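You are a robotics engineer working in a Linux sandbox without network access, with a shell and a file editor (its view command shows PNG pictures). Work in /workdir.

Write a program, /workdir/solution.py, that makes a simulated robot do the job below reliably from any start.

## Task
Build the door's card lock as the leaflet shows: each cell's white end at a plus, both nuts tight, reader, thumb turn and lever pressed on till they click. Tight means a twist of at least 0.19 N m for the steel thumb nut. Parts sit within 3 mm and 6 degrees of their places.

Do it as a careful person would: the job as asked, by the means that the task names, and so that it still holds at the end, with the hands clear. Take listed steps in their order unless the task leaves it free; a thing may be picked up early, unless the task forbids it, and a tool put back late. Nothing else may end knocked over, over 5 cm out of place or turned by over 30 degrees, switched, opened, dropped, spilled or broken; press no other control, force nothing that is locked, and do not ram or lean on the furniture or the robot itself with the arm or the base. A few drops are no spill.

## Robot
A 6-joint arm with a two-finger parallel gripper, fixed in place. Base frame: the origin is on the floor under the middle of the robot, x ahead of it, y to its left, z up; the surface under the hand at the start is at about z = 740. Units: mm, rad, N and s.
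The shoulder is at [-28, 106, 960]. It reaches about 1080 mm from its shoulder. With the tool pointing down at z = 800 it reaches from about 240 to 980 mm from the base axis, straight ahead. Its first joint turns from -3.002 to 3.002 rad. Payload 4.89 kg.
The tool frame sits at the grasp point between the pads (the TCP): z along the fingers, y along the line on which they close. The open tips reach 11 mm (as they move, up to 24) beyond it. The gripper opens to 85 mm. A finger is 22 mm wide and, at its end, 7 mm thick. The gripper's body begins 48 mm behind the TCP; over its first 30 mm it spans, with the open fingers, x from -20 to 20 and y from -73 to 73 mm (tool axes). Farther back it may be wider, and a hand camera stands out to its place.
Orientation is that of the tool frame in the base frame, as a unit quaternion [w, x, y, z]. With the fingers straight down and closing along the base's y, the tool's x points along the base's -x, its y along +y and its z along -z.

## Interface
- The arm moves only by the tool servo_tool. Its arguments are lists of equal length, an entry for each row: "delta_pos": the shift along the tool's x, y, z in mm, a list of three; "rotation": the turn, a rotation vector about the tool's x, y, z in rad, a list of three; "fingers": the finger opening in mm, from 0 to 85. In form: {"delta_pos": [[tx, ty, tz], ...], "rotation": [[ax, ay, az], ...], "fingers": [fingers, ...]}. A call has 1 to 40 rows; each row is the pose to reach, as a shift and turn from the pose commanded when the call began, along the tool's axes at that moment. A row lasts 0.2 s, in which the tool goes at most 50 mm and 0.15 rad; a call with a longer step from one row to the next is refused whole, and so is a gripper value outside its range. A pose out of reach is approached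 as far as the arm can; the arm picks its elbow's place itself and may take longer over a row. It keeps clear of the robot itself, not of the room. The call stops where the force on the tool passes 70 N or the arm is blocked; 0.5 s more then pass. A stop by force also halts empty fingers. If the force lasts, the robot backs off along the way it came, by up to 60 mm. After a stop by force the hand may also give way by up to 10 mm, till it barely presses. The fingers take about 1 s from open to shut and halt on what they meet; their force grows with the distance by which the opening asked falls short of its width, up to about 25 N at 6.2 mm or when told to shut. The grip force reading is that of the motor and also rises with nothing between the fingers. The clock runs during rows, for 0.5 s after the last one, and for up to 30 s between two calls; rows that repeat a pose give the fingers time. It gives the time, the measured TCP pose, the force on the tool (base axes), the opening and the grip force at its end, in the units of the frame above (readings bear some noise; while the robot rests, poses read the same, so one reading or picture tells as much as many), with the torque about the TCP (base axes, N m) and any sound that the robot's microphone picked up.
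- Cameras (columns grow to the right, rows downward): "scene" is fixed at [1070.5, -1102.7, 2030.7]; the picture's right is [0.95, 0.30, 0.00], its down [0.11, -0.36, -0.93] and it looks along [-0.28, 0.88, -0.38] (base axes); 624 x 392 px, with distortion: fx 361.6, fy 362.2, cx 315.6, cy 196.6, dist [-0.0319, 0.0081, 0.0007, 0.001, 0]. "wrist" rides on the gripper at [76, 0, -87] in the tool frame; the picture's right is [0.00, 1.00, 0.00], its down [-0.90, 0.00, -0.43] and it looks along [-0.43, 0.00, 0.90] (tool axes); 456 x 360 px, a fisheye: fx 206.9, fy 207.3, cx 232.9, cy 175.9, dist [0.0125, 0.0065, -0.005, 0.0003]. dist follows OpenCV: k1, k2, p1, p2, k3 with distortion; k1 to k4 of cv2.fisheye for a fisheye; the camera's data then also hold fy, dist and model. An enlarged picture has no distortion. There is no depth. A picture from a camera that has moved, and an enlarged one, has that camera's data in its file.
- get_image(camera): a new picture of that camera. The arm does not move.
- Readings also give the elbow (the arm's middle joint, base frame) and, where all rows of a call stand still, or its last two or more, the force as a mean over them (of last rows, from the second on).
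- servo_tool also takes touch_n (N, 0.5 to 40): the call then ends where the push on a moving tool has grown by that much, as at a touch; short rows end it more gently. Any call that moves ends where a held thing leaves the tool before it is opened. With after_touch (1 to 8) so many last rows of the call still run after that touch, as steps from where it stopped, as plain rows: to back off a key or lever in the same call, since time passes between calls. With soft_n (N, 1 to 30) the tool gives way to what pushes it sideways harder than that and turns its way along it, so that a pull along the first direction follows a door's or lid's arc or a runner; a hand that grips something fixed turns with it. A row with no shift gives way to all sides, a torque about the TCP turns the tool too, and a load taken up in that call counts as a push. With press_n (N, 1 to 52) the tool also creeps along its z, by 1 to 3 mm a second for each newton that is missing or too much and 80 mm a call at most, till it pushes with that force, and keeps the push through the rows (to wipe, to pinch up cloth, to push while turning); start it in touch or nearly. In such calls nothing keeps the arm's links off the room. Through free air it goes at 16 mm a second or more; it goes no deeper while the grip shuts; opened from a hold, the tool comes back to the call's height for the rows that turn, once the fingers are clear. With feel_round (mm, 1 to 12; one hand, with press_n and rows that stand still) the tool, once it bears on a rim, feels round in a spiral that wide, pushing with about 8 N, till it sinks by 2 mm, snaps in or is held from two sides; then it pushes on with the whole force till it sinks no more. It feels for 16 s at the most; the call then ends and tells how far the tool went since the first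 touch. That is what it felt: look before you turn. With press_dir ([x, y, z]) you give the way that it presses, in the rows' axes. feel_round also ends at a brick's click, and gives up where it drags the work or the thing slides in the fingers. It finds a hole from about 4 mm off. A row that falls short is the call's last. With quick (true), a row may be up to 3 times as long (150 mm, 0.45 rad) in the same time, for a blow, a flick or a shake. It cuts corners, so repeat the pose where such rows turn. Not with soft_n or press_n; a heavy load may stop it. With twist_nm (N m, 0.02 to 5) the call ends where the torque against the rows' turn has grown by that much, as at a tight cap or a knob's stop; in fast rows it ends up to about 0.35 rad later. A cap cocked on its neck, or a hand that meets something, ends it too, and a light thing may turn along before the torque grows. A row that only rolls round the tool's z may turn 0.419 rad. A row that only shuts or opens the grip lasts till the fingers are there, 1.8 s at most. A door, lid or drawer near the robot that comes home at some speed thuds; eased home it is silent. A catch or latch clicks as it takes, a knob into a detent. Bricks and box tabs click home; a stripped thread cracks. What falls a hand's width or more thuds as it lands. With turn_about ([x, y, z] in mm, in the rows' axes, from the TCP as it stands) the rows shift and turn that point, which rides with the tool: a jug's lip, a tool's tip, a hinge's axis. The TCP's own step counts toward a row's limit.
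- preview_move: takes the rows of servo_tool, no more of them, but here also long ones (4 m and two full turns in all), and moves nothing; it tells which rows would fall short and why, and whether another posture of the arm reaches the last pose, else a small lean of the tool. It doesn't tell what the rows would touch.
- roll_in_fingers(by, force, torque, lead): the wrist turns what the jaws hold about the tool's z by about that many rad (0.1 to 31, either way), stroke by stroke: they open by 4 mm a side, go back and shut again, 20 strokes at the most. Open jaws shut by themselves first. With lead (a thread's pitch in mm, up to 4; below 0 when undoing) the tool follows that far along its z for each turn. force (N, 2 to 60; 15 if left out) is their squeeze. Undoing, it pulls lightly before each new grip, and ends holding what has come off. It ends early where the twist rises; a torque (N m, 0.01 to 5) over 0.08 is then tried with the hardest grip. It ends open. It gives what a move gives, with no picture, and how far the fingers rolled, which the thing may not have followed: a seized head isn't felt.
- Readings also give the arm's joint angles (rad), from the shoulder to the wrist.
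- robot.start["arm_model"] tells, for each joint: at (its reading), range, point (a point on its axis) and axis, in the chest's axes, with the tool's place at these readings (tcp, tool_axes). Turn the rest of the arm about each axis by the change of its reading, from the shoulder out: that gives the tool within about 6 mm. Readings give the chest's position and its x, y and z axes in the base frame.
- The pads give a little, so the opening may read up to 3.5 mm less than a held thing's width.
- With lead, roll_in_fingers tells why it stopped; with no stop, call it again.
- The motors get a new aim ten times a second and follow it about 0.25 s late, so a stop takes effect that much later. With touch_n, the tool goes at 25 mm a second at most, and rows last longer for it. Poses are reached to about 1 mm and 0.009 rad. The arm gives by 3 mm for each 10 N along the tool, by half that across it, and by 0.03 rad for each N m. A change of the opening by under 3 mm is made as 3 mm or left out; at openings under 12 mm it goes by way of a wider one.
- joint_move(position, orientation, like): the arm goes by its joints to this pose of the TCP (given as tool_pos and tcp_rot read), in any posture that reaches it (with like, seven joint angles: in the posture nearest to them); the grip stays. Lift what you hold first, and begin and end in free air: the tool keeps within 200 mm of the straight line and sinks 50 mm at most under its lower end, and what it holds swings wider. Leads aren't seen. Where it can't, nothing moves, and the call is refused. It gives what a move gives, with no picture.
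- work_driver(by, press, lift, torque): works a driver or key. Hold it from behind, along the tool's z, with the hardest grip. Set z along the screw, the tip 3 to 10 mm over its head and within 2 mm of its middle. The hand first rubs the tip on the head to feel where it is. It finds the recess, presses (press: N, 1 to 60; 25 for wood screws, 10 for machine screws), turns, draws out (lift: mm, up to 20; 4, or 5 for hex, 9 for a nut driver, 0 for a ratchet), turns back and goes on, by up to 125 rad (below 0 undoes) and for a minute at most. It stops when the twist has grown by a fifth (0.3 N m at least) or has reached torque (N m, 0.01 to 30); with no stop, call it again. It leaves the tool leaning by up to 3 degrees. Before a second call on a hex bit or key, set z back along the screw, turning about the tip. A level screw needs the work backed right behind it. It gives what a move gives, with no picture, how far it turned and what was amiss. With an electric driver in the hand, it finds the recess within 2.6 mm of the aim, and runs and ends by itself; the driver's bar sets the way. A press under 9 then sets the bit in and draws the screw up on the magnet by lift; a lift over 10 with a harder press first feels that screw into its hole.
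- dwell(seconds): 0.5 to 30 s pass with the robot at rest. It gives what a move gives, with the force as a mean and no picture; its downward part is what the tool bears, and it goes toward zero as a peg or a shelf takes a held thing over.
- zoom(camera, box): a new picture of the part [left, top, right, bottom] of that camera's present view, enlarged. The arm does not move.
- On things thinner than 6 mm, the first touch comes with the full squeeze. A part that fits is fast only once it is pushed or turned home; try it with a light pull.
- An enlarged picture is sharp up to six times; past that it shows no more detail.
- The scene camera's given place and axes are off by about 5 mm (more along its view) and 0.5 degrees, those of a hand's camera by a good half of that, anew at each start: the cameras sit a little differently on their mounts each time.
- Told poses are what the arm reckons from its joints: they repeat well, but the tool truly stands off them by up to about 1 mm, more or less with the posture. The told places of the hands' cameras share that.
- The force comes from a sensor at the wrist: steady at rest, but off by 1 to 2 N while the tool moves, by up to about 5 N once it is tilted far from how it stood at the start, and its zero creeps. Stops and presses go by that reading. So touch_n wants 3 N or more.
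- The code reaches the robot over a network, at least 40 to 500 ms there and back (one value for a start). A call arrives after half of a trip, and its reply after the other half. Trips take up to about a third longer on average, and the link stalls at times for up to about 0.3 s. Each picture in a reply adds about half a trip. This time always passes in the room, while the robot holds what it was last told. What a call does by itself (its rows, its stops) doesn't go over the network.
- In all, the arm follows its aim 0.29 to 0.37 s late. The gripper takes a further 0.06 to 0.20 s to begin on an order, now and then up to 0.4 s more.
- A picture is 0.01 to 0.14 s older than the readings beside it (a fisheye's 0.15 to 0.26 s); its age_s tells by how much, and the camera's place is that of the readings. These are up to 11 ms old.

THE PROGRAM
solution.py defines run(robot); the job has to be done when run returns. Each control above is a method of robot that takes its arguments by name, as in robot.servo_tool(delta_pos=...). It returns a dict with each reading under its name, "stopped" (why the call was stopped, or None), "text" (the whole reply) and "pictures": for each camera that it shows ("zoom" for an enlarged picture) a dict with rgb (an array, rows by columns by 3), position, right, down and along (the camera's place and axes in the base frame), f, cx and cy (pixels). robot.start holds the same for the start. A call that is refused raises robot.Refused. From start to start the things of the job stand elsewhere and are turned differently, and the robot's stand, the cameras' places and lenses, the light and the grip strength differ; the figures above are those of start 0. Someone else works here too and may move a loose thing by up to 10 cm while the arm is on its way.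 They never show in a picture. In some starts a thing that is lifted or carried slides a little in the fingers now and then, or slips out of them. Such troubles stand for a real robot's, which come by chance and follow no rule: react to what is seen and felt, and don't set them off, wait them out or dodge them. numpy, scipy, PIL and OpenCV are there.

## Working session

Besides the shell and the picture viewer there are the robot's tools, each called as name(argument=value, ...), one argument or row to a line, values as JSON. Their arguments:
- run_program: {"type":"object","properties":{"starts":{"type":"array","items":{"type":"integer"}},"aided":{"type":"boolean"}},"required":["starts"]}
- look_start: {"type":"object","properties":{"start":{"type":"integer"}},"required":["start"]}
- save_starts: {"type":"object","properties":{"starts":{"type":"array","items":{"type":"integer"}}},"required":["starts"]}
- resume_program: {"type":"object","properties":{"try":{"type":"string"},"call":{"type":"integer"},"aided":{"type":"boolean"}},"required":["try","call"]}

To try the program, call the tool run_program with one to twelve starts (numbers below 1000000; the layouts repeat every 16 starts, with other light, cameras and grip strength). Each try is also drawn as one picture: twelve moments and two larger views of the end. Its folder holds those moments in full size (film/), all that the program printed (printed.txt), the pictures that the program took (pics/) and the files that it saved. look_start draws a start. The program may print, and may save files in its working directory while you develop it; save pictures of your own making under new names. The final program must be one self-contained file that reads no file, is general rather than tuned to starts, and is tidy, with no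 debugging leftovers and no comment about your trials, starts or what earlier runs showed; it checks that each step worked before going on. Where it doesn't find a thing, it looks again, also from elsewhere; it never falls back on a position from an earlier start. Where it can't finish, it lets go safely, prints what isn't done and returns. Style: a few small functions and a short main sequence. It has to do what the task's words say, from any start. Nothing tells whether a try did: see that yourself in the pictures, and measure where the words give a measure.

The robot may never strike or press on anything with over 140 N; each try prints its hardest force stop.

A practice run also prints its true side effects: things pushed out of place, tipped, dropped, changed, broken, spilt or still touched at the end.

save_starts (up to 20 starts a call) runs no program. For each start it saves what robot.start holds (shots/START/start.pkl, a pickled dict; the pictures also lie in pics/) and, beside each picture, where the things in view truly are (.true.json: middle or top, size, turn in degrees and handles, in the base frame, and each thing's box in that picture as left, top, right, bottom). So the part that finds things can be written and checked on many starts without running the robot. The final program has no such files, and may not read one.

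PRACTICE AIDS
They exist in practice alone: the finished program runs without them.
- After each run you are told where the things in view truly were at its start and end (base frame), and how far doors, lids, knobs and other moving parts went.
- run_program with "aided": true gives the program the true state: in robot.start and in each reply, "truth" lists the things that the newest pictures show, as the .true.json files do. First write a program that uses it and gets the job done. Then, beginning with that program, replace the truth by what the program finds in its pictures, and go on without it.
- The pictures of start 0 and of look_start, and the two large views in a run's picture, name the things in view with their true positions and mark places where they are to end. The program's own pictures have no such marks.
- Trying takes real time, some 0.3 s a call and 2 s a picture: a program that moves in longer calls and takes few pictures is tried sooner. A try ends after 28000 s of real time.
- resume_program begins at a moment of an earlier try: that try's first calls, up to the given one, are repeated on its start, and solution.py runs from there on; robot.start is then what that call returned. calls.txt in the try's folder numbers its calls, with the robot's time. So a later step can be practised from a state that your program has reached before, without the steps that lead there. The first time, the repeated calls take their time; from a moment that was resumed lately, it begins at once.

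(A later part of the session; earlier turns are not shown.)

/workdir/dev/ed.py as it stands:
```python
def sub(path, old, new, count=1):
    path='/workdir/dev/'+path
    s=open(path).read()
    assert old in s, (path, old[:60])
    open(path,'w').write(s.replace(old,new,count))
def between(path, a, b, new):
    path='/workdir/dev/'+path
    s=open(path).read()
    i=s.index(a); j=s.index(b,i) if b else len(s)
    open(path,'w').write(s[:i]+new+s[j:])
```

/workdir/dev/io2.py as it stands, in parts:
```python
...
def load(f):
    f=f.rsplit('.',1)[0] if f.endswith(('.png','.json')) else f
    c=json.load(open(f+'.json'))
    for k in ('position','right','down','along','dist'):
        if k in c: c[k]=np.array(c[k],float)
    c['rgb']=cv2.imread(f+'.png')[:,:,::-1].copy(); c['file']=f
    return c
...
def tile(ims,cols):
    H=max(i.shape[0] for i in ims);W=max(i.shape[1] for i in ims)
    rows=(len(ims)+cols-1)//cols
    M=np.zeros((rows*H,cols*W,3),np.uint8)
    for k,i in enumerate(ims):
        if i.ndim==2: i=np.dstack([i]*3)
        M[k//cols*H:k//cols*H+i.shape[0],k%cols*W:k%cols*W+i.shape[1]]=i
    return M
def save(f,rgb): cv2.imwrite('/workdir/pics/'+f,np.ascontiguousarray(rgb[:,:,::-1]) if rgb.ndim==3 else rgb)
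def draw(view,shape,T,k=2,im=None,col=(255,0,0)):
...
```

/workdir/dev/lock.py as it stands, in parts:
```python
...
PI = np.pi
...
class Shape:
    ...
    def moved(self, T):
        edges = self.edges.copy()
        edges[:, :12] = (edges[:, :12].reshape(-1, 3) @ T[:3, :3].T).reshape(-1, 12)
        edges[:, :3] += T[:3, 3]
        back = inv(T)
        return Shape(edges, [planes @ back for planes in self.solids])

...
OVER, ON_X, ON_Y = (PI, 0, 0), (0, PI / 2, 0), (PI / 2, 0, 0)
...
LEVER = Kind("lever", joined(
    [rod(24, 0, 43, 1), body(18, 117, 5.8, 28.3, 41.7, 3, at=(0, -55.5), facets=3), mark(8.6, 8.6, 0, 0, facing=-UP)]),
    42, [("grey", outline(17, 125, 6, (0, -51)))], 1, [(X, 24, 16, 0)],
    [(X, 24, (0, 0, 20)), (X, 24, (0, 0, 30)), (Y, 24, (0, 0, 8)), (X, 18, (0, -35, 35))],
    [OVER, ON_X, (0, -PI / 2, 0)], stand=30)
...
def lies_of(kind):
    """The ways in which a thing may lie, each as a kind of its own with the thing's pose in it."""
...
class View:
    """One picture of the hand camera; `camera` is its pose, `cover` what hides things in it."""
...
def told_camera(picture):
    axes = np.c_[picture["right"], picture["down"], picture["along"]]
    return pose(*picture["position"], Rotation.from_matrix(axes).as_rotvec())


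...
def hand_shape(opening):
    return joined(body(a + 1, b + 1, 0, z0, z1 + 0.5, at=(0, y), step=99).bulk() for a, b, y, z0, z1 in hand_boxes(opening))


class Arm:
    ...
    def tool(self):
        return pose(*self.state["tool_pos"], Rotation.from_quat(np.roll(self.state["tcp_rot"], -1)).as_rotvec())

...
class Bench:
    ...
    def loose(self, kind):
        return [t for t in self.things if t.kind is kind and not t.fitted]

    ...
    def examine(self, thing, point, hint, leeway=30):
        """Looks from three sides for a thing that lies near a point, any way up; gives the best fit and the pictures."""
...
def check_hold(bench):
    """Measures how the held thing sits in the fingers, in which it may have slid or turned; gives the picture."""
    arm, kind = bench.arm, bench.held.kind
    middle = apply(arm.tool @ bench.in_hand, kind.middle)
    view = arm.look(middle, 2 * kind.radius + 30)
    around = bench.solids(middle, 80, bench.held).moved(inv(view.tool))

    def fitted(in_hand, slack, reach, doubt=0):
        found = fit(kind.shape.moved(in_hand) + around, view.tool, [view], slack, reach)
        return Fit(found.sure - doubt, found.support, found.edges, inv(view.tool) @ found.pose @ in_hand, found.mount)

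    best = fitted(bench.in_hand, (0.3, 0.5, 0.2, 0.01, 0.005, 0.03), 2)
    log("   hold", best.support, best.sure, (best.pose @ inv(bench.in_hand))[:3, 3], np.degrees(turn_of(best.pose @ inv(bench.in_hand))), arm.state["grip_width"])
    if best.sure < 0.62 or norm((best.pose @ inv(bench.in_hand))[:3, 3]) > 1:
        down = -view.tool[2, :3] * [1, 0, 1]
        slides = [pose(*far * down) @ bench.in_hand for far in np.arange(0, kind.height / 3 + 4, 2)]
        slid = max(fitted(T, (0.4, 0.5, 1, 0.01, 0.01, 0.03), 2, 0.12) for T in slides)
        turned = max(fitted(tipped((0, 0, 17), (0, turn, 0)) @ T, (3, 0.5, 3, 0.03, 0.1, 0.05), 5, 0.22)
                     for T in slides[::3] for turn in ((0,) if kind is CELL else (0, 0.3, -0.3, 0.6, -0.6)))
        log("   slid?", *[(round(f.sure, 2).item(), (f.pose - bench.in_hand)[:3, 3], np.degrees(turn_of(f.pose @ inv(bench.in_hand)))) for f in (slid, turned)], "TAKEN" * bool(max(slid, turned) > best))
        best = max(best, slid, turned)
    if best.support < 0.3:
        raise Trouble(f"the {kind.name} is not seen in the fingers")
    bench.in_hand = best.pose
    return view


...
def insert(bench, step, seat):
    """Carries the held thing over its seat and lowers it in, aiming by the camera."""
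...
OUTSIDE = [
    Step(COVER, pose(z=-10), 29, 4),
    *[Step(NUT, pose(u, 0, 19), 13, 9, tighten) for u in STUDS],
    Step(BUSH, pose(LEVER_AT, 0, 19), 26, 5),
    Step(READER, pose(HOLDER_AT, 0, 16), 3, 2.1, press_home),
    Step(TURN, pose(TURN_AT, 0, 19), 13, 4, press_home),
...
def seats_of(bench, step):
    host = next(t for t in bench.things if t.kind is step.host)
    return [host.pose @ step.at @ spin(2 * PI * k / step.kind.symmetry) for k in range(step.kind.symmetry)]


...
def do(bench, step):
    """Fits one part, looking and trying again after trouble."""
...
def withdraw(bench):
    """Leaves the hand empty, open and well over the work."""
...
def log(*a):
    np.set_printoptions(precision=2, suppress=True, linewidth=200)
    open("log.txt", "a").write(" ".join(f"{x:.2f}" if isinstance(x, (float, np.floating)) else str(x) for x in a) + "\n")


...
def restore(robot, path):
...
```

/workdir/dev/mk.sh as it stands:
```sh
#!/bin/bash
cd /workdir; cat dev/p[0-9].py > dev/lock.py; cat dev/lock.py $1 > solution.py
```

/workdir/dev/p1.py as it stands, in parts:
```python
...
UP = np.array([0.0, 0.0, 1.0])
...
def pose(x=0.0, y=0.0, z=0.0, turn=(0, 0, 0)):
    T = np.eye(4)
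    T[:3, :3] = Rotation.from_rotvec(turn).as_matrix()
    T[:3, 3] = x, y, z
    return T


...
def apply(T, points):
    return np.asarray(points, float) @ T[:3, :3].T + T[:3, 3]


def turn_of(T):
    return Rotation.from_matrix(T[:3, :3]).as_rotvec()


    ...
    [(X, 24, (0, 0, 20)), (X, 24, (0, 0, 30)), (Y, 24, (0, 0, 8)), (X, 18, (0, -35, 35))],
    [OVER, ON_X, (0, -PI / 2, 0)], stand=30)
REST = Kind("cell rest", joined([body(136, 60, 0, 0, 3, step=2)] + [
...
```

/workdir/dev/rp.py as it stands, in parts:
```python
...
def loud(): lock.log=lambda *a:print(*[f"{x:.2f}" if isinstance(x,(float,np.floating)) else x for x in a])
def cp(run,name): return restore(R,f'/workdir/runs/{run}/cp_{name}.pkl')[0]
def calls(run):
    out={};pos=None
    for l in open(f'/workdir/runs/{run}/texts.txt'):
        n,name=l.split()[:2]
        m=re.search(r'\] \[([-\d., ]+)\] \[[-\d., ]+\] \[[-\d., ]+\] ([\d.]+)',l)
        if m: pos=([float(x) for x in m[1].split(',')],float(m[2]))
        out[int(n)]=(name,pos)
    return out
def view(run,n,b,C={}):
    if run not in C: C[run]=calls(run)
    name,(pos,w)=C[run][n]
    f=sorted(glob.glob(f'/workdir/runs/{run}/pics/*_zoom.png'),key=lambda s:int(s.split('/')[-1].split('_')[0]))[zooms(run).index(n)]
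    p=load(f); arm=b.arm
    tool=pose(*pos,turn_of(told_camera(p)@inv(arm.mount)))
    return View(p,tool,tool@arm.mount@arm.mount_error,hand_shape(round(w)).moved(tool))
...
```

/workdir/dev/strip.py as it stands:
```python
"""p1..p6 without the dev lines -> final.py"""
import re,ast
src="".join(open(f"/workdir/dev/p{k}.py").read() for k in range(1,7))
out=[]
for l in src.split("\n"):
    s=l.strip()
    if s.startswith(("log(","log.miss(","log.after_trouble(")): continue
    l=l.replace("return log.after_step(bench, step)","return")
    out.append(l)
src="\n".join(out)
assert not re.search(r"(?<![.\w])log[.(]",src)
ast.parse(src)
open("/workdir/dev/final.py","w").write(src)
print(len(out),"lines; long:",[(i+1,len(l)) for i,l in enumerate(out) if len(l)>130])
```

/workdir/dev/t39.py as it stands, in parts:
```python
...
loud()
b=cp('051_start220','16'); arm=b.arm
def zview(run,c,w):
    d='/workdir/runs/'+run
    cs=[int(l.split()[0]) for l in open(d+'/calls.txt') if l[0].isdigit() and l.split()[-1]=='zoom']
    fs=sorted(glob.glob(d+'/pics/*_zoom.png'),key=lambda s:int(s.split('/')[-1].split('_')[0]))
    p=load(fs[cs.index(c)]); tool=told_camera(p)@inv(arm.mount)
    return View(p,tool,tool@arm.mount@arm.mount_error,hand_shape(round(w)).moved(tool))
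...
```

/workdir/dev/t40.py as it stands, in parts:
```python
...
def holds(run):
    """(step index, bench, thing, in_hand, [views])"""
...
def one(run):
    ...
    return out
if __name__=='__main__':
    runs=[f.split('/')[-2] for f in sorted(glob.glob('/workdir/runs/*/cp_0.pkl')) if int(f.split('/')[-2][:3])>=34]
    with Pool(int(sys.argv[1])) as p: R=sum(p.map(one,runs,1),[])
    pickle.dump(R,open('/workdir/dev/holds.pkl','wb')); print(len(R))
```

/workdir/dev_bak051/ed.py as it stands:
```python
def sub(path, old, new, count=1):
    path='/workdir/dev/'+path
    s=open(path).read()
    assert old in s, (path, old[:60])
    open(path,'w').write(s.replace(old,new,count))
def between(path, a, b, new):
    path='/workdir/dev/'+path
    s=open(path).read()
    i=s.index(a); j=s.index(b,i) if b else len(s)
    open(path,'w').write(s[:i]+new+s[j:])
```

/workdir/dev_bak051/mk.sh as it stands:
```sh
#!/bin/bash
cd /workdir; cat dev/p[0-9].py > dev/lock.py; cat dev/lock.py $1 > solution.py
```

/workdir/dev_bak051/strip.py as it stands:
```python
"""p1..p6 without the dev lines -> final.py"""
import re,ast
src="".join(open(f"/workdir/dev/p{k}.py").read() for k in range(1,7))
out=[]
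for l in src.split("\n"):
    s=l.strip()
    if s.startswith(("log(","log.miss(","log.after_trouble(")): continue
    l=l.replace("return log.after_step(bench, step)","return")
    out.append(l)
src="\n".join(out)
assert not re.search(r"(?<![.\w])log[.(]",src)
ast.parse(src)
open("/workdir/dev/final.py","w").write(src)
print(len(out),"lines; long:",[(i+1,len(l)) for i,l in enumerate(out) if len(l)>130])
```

```bash
cd /workdir/dev && python - <<'E'
s=open('t40.py').read()
s=s.replace("        th=min(","        if not any(t.kind.name==kn and not t.fitted for t in b.things): continue\n        th=min(")
s=s.replace("    with Pool(int(sys.argv[1])) as p: R=sum(p.map(one,runs,1),[])","    R=[]\n    with Pool(int(sys.argv[1])) as p:\n        for r in p.imap_unordered(safe,runs[::-1]): R+=r; pickle.dump(R,open('/workdir/dev/holds.pkl','wb'))")
s=s.replace("if __name__","def safe(run):\n    try: return one(run)\n    except Exception as e: print(run,repr(e)); return []\nif __name__")
open('t40.py','w').write(s)
E
time OMP_NUM_THREADS=1 timeout 570 python t40.py 2 2>&1 | tail -20
```

```text
1780
real	7m27.100s
user	14m26.819s
sys	0m4.340s
```

```bash
cd /workdir/dev && cat > t41.py <<'E'
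from rp import *
import pickle
R=pickle.load(open('holds.pkl','rb'))
def d(f,ih):
    kind_mid=np.array([0,0,17.])
    M=f.pose@inv(ih); return apply(M,kind_mid)-kind_mid, np.degrees(turn_of(M))[1]
for run,name,kn,m,gate,ih,best,alts in R:
    if not alts: continue
    a=max(alts); sh,t=d(a,ih)
    if a>best and gate or (abs(t)>8 and a.sure>best.sure-0.1):
        print(f"{run[:3]}_{run[9:]} {name} {kn} #{m} {'G' if gate else '-'} un {best.support:.2f}/{best.sure:.2f} alt {a.support:.2f}/{a.sure:.2f} ratio {a.edges/max(best.edges,1):.2f} sh {sh[0]:.1f},{sh[2]:.1f} turn {t:.0f}", 'WIN' if a>best else '')
E
python t41.py
```

```text
040_94 16 lever #1 G un 0.82/0.55 alt 0.86/0.58 ratio 1.06 sh 0.2,0.8 turn 0 WIN
040_94 16 lever #2 G un 0.84/0.60 alt 0.88/0.65 ratio 1.06 sh 0.3,0.8 turn 0 WIN
051_220 0 long spindle #1 G un 0.74/0.50 alt 0.95/0.82 ratio 1.31 sh -0.2,1.2 turn -1 WIN
051_220 16 lever #2 G un 0.69/0.59 alt 0.79/0.55 ratio 0.84 sh -9.7,5.6 turn -21 
040_88 16 lever #1 G un 0.72/0.59 alt 0.77/0.61 ratio 1.06 sh -0.0,1.2 turn 0 WIN
040_86 4 cell holder #2 G un 0.48/0.43 alt 0.93/0.70 ratio 1.87 sh 0.0,-0.2 turn 5 WIN
040_86 7 cell #1 G un 0.49/0.46 alt 0.92/0.78 ratio 2.15 sh -0.0,4.3 turn 0 WIN
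040_82 15 thumb turn #1 G un 0.67/0.55 alt 0.88/0.72 ratio 1.31 sh 0.4,2.3 turn 0 WIN
040_79 1 short spindle #1 G un 0.69/0.42 alt 1.00/0.86 ratio 1.52 sh -0.3,2.4 turn 0 WIN
040_79 6 cell #1 G un 0.54/0.46 alt 0.97/0.84 ratio 1.94 sh -0.1,4.0 turn -0 WIN
040_79 15 thumb turn #1 G un 0.70/0.57 alt 0.90/0.74 ratio 1.30 sh 0.1,3.0 turn 0 WIN
040_77 16 lever #1 G un 0.52/0.51 alt 0.87/0.64 ratio 1.81 sh -0.9,-1.2 turn -7 WIN
040_77 16 lever #2 G un 0.55/0.53 alt 0.82/0.69 ratio 1.58 sh -0.5,2.7 turn -1 WIN
040_76 16 lever #0 - un 0.72/0.66 alt 0.86/0.63 ratio 0.96 sh -10.5,4.5 turn -26 
038_75 2 clutch motor #1 G un 0.65/0.61 alt 0.94/0.61 ratio 1.48 sh -1.6,1.8 turn 1 WIN
038_69 16 lever #0 G un 0.56/0.54 alt 0.77/0.58 ratio 1.39 sh -0.7,0.9 turn -1 WIN
038_69 16 lever #1 G un 0.18/0.17 alt 0.78/0.49 ratio 4.86 sh 4.1,-0.3 turn -43 WIN
038_71 1 short spindle #0 G un 0.71/0.53 alt 0.92/0.74 ratio 1.53 sh -0.3,17.8 turn -0 WIN
038_71 1 short spindle #2 G un 0.80/0.61 alt 0.87/0.64 ratio 1.01 sh -0.2,0.3 turn 0 WIN
038_71 14 card reader #1 G un 0.24/0.19 alt 0.93/0.80 ratio 3.79 sh -0.1,5.1 turn -0 WIN
038_66 11 thumb nut #2 G un 0.67/0.65 alt 0.98/0.84 ratio 1.46 sh 0.3,2.8 turn 0 WIN
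038_65 2 clutch motor #0 G un 0.67/0.60 alt 0.85/0.67 ratio 1.25 sh -1.0,1.5 turn -1 WIN
038_65 4 cell holder #1 G un 0.31/0.27 alt 0.79/0.63 ratio 2.51 sh -0.3,4.2 turn -0 WIN
038_65 4 cell holder #2 G un 0.44/0.40 alt 0.86/0.62 ratio 1.87 sh -0.1,-0.1 turn 4 WIN
038_65 6 cell #2 G un 0.65/0.60 alt 0.89/0.74 ratio 0.93 sh -0.4,0.7 turn -0 WIN
038_56 16 lever #1 G un 0.53/0.45 alt 0.82/0.57 ratio 1.75 sh 0.3,0.8 turn -5 WIN
038_48 0 long spindle #0 G un 0.58/0.30 alt 0.93/0.69 ratio 2.12 sh -1.1,13.8 turn 3 WIN
038_48 2 clutch motor #1 G un 0.58/0.55 alt 0.95/0.69 ratio 1.54 sh -1.5,4.5 turn 1 WIN
038_48 5 circuit board #1 G un 0.62/0.62 alt 0.89/0.75 ratio 1.44 sh 0.3,2.4 turn 0 WIN
035_60 6 cell #1 G un 0.73/0.71 alt 0.90/0.75 ratio 1.25 sh -0.2,2.8 turn -0 WIN
035_60 16 lever #0 - un 0.74/0.68 alt 0.89/0.67 ratio 0.95 sh -11.0,5.6 turn -25 
035_57 16 lever #0 G un 0.84/0.59 alt 0.89/0.61 ratio 1.07 sh -1.2,0.8 turn 0 WIN
035_57 16 lever #1 G un 0.55/0.53 alt 0.85/0.55 ratio 1.57 sh -1.2,0.9 turn -3 WIN
035_53 2 clutch motor #1 G un 0.49/0.46 alt 0.84/0.66 ratio 1.61 sh -0.6,3.8 turn -1 WIN
035_54 1 short spindle #1 G un 0.48/0.42 alt 0.86/0.58 ratio 2.16 sh 0.2,6.0 turn 34 WIN
035_54 1 short spindle #2 G un 0.69/0.35 alt 1.00/0.75 ratio 1.83 sh 4.1,3.1 turn 13 WIN
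035_49 6 cell #2 G un 0.65/0.58 alt 0.98/0.84 ratio 0.95 sh -0.4,0.7 turn -0 WIN
035_48 0 long spindle #0 G un 0.47/0.25 alt 0.88/0.74 ratio 2.35 sh -0.0,18.1 turn -0 WIN
035_48 0 long spindle #1 G un 0.52/0.50 alt 0.98/0.72 ratio 1.87 sh 0.2,-2.1 turn 23 WIN
035_48 0 long spindle #2 G un 0.56/0.38 alt 0.93/0.70 ratio 2.54 sh -0.1,-2.2 turn 35 WIN
035_48 0 long spindle #3 G un 0.68/0.60 alt 0.96/0.63 ratio 1.51 sh -3.8,4.6 turn 21 WIN
034_43 8 cell #1 G un 0.69/0.60 alt 0.89/0.75 ratio 1.29 sh 0.2,-0.7 turn 0 WIN
034_44 16 lever #3 G un 0.34/0.18 alt 0.89/0.61 ratio 3.71 sh 0.3,3.4 turn 25 WIN
034_42 7 cell #1 G un 0.64/0.61 alt 0.92/0.78 ratio 1.58 sh -0.2,3.8 turn -0 WIN
034_37 2 clutch motor #0 G un 0.72/0.59 alt 0.90/0.61 ratio 1.27 sh -1.0,1.2 turn -1 WIN
034_37 16 lever #0 G un 0.38/0.32 alt 0.91/0.64 ratio 2.85 sh 1.7,-1.7 turn -20 WIN
034_32 4 cell holder #2 G un 0.42/0.36 alt 0.93/0.70 ratio 1.41 sh 0.1,-0.3 turn 5 WIN
```

```bash
cd /workdir/dev && python - <<'E'
from ed import *
sub('p5.py','''        best = max(best, slid, turned)
''','''        best = max(best, slid, turned if turned.edges > 1.2 * best.edges else best)  # not merely by hiding faint edges
''')
E
cat p[0-9].py > lock.py; cat > t42.py <<'E'
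import sys; sys.path.insert(0,'/workdir/dev')
from rp import *
loud()
b=cp('051_start220','16'); arm=b.arm
d='/workdir/runs/050_start220'
cs=[int(l.split()[0]) for l in open(d+'/calls.txt') if l[0].isdigit() and l.split()[-1]=='zoom']
fs=sorted(glob.glob(d+'/pics/*_zoom.png'),key=lambda s:int(s.split('/')[-1].split('_')[0]))
def zview(c,w=33):
    p=load(fs[cs.index(c)]); tool=told_camera(p)@inv(arm.mount)
    return View(p,tool,tool@arm.mount@arm.mount_error,hand_shape(round(w)).moved(tool))
lever=b.loose(LEVER)[0]; seat=seats_of(b,OUTSIDE[-1])[0]
lever.pose,lever.astray=seat,True
print([c for c in cs if c>405][:40])
ims=[]
for extra in ([],[(0.7,0,0)]):
    LEVER.lies=[OVER, ON_X, (0, -PI / 2, 0)]+extra; lies_of.cache_clear()
    for trio in ((412,414,416),(420,422,424)):
        vs=[zview(c) for c in trio]; it=iter(vs)
        b.look_down=lambda *a,**k:next(it)
        t=time.time()
        f,views=b.examine(lever,lever.middle,lever.pose,1000)
        print(extra,trio,f.sure,f.support,time.time()-t)
        ims+=[draw(v,LEVER.shape,f.pose,1)[::-1,::-1] for v in vs]
save('m.png',tile(ims,3))
E
python t42.py
```

```text
[412, 414, 416, 418, 420, 422, 424, 426, 428, 430, 432, 434, 436, 439, 441, 443, 445, 447, 449, 451, 453, 456, 458, 460, 462, 464, 466, 468, 470, 472, 474, 476, 478, 480, 482, 484, 488, 490, 492, 494]
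examine lever 0.26 [607.2  454.78 768.54] door [ 17.68 -64.15 -21.46] tilt 171.81
[] (412, 414, 416) 0.26312069452621567 0.280963 35.91652584075928
examine lever 0.21 [605.69 457.54 774.71] door [ 14.66 -63.26 -15.28] tilt 166.97
[] (420, 422, 424) 0.21361161288197975 0.26431656 28.594839572906494
examine lever 0.60 [665.16 451.7  808.28] door [ 60.82 -25.31  18.28] tilt 45.08
[(0.7, 0, 0)] (412, 414, 416) 0.5995458235211816 0.6159109 83.85122060775757
examine lever 0.21 [605.69 457.54 774.71] door [ 14.66 -63.26 -15.28] tilt 166.97
[(0.7, 0, 0)] (420, 422, 424) 0.21361161288197975 0.26431656 70.13320326805115
```

View /workdir/pics/m.png

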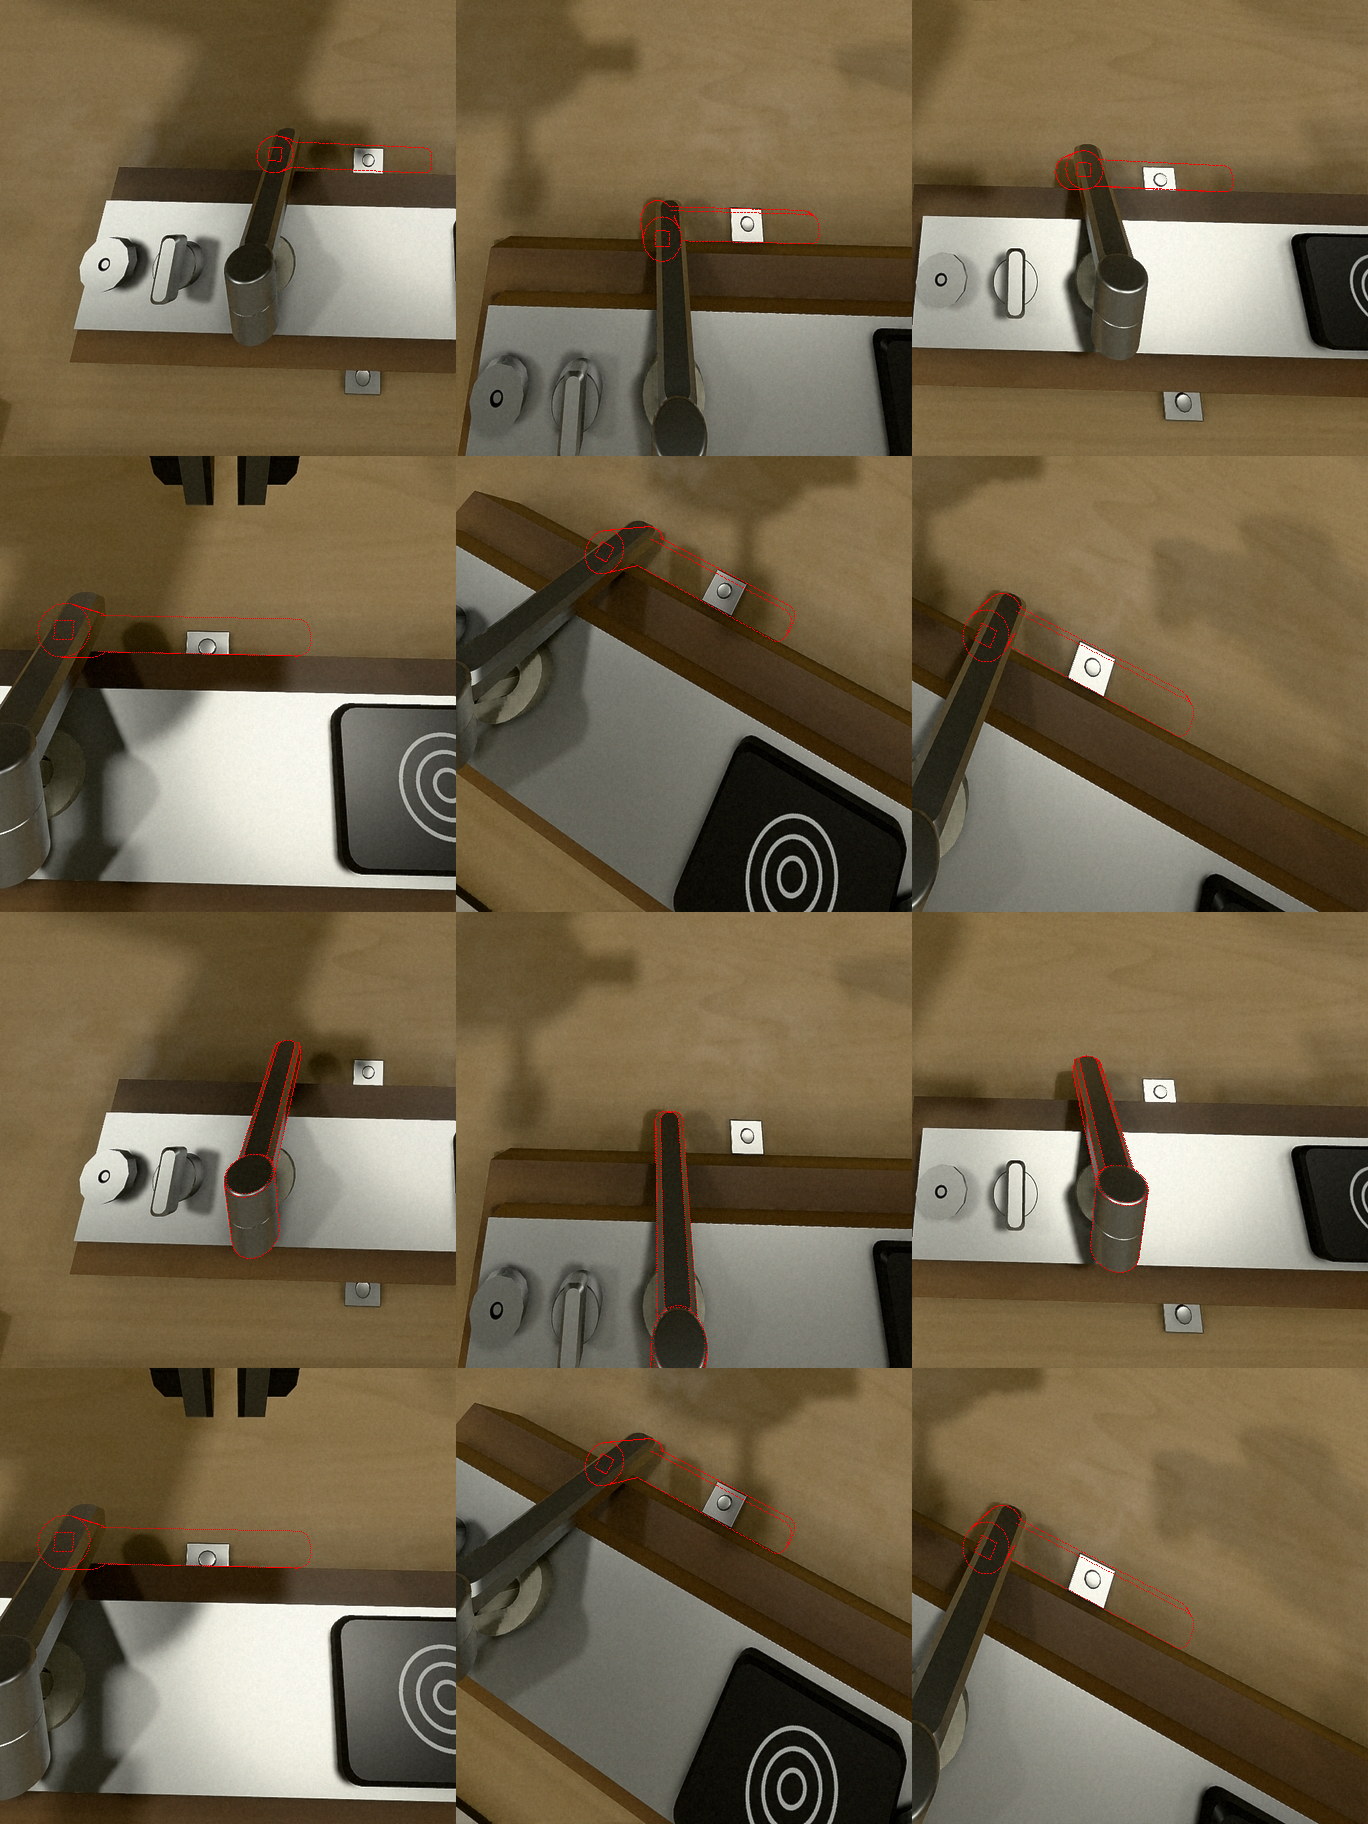

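```bash
cd /workdir/dev && python - <<'E'
from ed import *
sub('p1.py','[OVER, ON_X, (0, -PI / 2, 0)], stand=30)','[OVER, ON_X, (0, -PI / 2, 0), (0.7, 0, 0)], stand=30)')
E
cat > e13.py <<'E'


def run(robot):
    bench, _ = restore(robot, '/workdir/runs/051_start220/cp_16.pkl')
    bench.arm.aim, bench.arm.opening = bench.arm.tool, 30
    lever = bench.loose(LEVER)[0]
    lever.pose, lever.astray = seats_of(bench, OUTSIDE[-1])[0], True
    try:
        do(bench, OUTSIDE[-1])
    except Trouble as t:
        log("GAVE UP", t)
    withdraw(bench)
    print("".join(l for l in open("log.txt") if "resid" not in l))
E
cd .. && dev/mk.sh dev/e13.py
```

```text
(no output)
```

resume_program(
  try="050_start220",
  call=410,
  aided=true,
)

```text
start 220: the program ran to its end; ended at 1614 s after 32 calls; force stops 0; side effects: none; picture: runs/052_start220/film.png
truly, at the start (base frame, mm): long spindle middle [902.0, 411.0, 783.0], turned -43.0 degrees; spring cassette middle [851.0, 245.0, 746.0], turned -51.0 degrees; clutch motor middle [769.0, 212.0, 750.0], turned 154.0 degrees; circuit board middle [369.0, 578.0, 746.0], turned 122.0 degrees; cell holder middle [298.0, 677.0, 745.0], turned 109.0 degrees; green cell middle [401.0, 845.0, 747.0], turned -61.0 degrees; green cell middle [471.0, 812.0, 747.0], turned -130.0 degrees; green cell middle [461.0, 706.0, 751.0], turned 45.0 degrees; green cell middle [521.0, 716.0, 749.0], turned 39.0 degrees; lock cover middle [536.0, 302.0, 754.0], turned -48.0 degrees; nylon bush middle [630.0, 341.0, 744.0], turned -82.0 degrees; steel thumb nut middle [510.0, 443.0, 747.0], turned -12.0 degrees; steel thumb nut middle [564.0, 386.0, 747.0], turned 169.0 degrees; card reader middle [701.0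, 96.0, 747.0], turned -41.0 degrees; thumb turn middle [684.0, 287.0, 754.0], turned -87.0 degrees; lever handle middle [932.0, 313.0, 791.0], turned -43.0 degrees
truly, at the end (base frame, mm): lock cover middle [640.0, 513.0, 795.0], turned -45.0 degrees; nylon bush middle [679.0, 473.0, 813.0], turned -121.0 degrees; steel thumb nut middle [743.0, 409.0, 816.0], turned -38.0 degrees; steel thumb nut middle [537.0, 616.0, 816.0], turned -167.0 degrees; card reader middle [574.0, 578.0, 813.0], turned -45.0 degrees; thumb turn middle [715.0, 438.0, 823.0], turned -45.0 degrees; lever handle middle [643.0, 437.0, 839.0], turned -45.0 degrees; leaflet middle [783.0, 662.0, 873.0], turned -44.0 degrees; spindle block middle [907.0, 351.0, 767.0], turned -43.0 degrees; cell rest middle [449.0, 718.0, 744.0], turned -45.0 degrees
examine lever 0.61 [660.99 452.84 808.57] door [ 57.07 -27.45  18.56] tilt 45.06
grasp [ 0.  -0.  40.3] width 24 lean 0.79 then 0.00 rest 0.00 cost 0.00 open 33
pregrasp lever 0.84 [-0.08  0.01 -0.01] z 89.53 tilt 45.05
   grip 23.90 24 [-2.4, 1.9, 0.8] [-0.07  0.17  0.06]
   hold 0.84 0.76 [0.02 0.09 0.06] [0.   0.05 0.02] 23.90
   hold 0.80 0.71 [-0.19  0.04 -0.03] [ 0.02 -0.07 -0.02] 23.90
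   drift 0.88 [-0.29  0.17  0.31] -0.03
   miss [ 0.23  0.41 23.12] [ 0.08 -0.3  -0.15] [0.2, 0.2, -1.2] 1577.00
   miss [0.05 0.02 1.22] [ 0.02 -0.15 -0.15] [-0.3, 0.0, -0.1] 1581.60
   hold 0.79 0.76 [-0.08 -0.04 -0.  ] [ 0.05 -0.07  0.01] 23.90
   drift 0.88 [-0.16  0.09  0.31] 0.00
   height 1.28
   top 0.86
   pressed 14 False 0.36 [0.8, 0.6, 2.3]
   pressed 22 True -1.34 [0.4, 1.1, 1.2]
   drift 0.90 [-0.07  0.07  0.2 ] -0.03
   verify lever 0.84 [0.16 0.14 0.14] [ 0.54  0.07 -0.02] 0.25 
TRUTH lever [-0.4 -0.4  0.5] yaw 0 tilt 0
cpu 80.46 7123.20
CHECKPOINT 17 call 430
```

```bash
cd /workdir && python dev/t39.py 2>&1 | cut -c1-150; python dev/strip.py && cp dev/final.py solution.py && diff final_045.py solution.py; cat dev/t35.py; python dev/t35.py 050 0 12
```

```text
0.5289071884038458 0.54768753
[-0.39 -2.53 57.96]
   hold 0.54 0.52 [ 0.01  0.06 -0.02] [-0.19 -0.04  0.16] 23.90
   slid? (0.4, array([-0.01,  0.2 , -0.21]), array([-0.2 , -0.1 ,  0.13])) (0.59, array([-13.59,   0.56, -11.68]), array([ -0.16, -25.15,  -1.18])) TA
   hold 0.69 0.57 [-0.39 -0.05 -0.13] [ 0.05 -0.14  0.17] 23.90
   slid? (0.56, array([-2.25, -0.26,  1.22]), array([ 0.01, -0.42,  0.74])) (0.48, array([-1.29, -0.18,  0.78]), array([0.06, 0.83, 0.23])) 
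   hold 0.70 0.61 [-0.26 -0.03 -0.08] [ 0.08 -0.06 -0.42] 23.90
   slid? (0.61, array([-1.11,  0.08,  0.56]), array([ 0.02, -0.13, -0.05])) (0.55, array([ 9.23, -0.25,  4.68]), array([ 0.41, 16.34,  0.06])) 
   hold 0.78 0.76 [-0.09 -0.02 -0.05] [ 0.09 -0.01 -0.06] 23.90
1612 lines; long: []
292c292
<     [OVER, ON_X, (0, -PI / 2, 0)], stand=30)
---
>     [OVER, ON_X, (0, -PI / 2, 0), (0.7, 0, 0)], stand=30)
399a400
>     edges: float                              # their number
436c437
<             return Fit(0.0, 0.0, guess, np.eye(4))
---
>             return Fit(0.0, 0.0, 0.0, guess, np.eye(4))
449c450
<     return Fit((found.mean() + worst) / 2, found.mean(), *poses(x))
---
>     return Fit((found.mean() + worst) / 2, found.mean(), found.sum(), *poses(x))
1202c1203
<         return Fit(found.sure - doubt, found.support, inv(view.tool) @ found.pose @ in_hand, found.mount)
---
>         return Fit(found.sure - doubt, found.support, found.edges, inv(view.tool) @ found.pose @ in_hand, found.mount)
1211c1212
<         best = max(best, slid, turned)
---
>         best = max(best, slid, turned if turned.edges > 1.2 * best.edges else best)  # not merely by hiding faint edges
import sys,glob,cv2,numpy as np
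sys.path.insert(0,'/workdir/dev')
from io2 import *
rows=[]
for d in sorted(glob.glob(f'/workdir/runs/{sys.argv[1]}_start*'))[int(sys.argv[2]):int(sys.argv[3])]:
    calls=[l.split() for l in open(d+'/calls.txt') if l[0].isdigit()]
    fs=sorted(glob.glob(d+'/pics/*_zoom.png'),key=lambda s:int(s.split('/')[-1].split('_')[0]))
    P=[load(f) for f in fs]
    # the three audit views: same height, same direction, in a row
    ks=[k for k in range(20,len(P)-2) if np.ptp([P[k+j]['position'][2] for j in range(3)])<25 and np.ptp([P[k+j]['f'] for j in range(3)])<0.12*P[k]['f']
        and abs(np.linalg.norm(np.subtract(P[k]['position'],P[k+1]['position']))-92)<12 and abs(np.linalg.norm(np.subtract(P[k+1]['position'],P[k+2]['position']))-81)<12]
    k=ks[-1]
    ims=[cv2.resize(np.uint8(255*(np.asarray(P[k+j]['rgb'])[::-1,::-1]/255)**0.7),(300,300),interpolation=cv2.INTER_AREA) for j in range(3)]
    cv2.putText(ims[0],d.split('_start')[1],(3,16),0,0.6,(255,255,0),2); rows+=ims
    print(d,len(ks))
save('m.png',tile(rows,6))
/workdir/runs/050_start212 1
/workdir/runs/050_start213 1
/workdir/runs/050_start214 1
/workdir/runs/050_start215 1
/workdir/runs/050_start216 1
/workdir/runs/050_start217 1
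/workdir/runs/050_start218 1
/workdir/runs/050_start219 1
/workdir/runs/050_start220 1
/workdir/runs/050_start221 1
/workdir/runs/050_start222 1
/workdir/runs/050_start223 1
```

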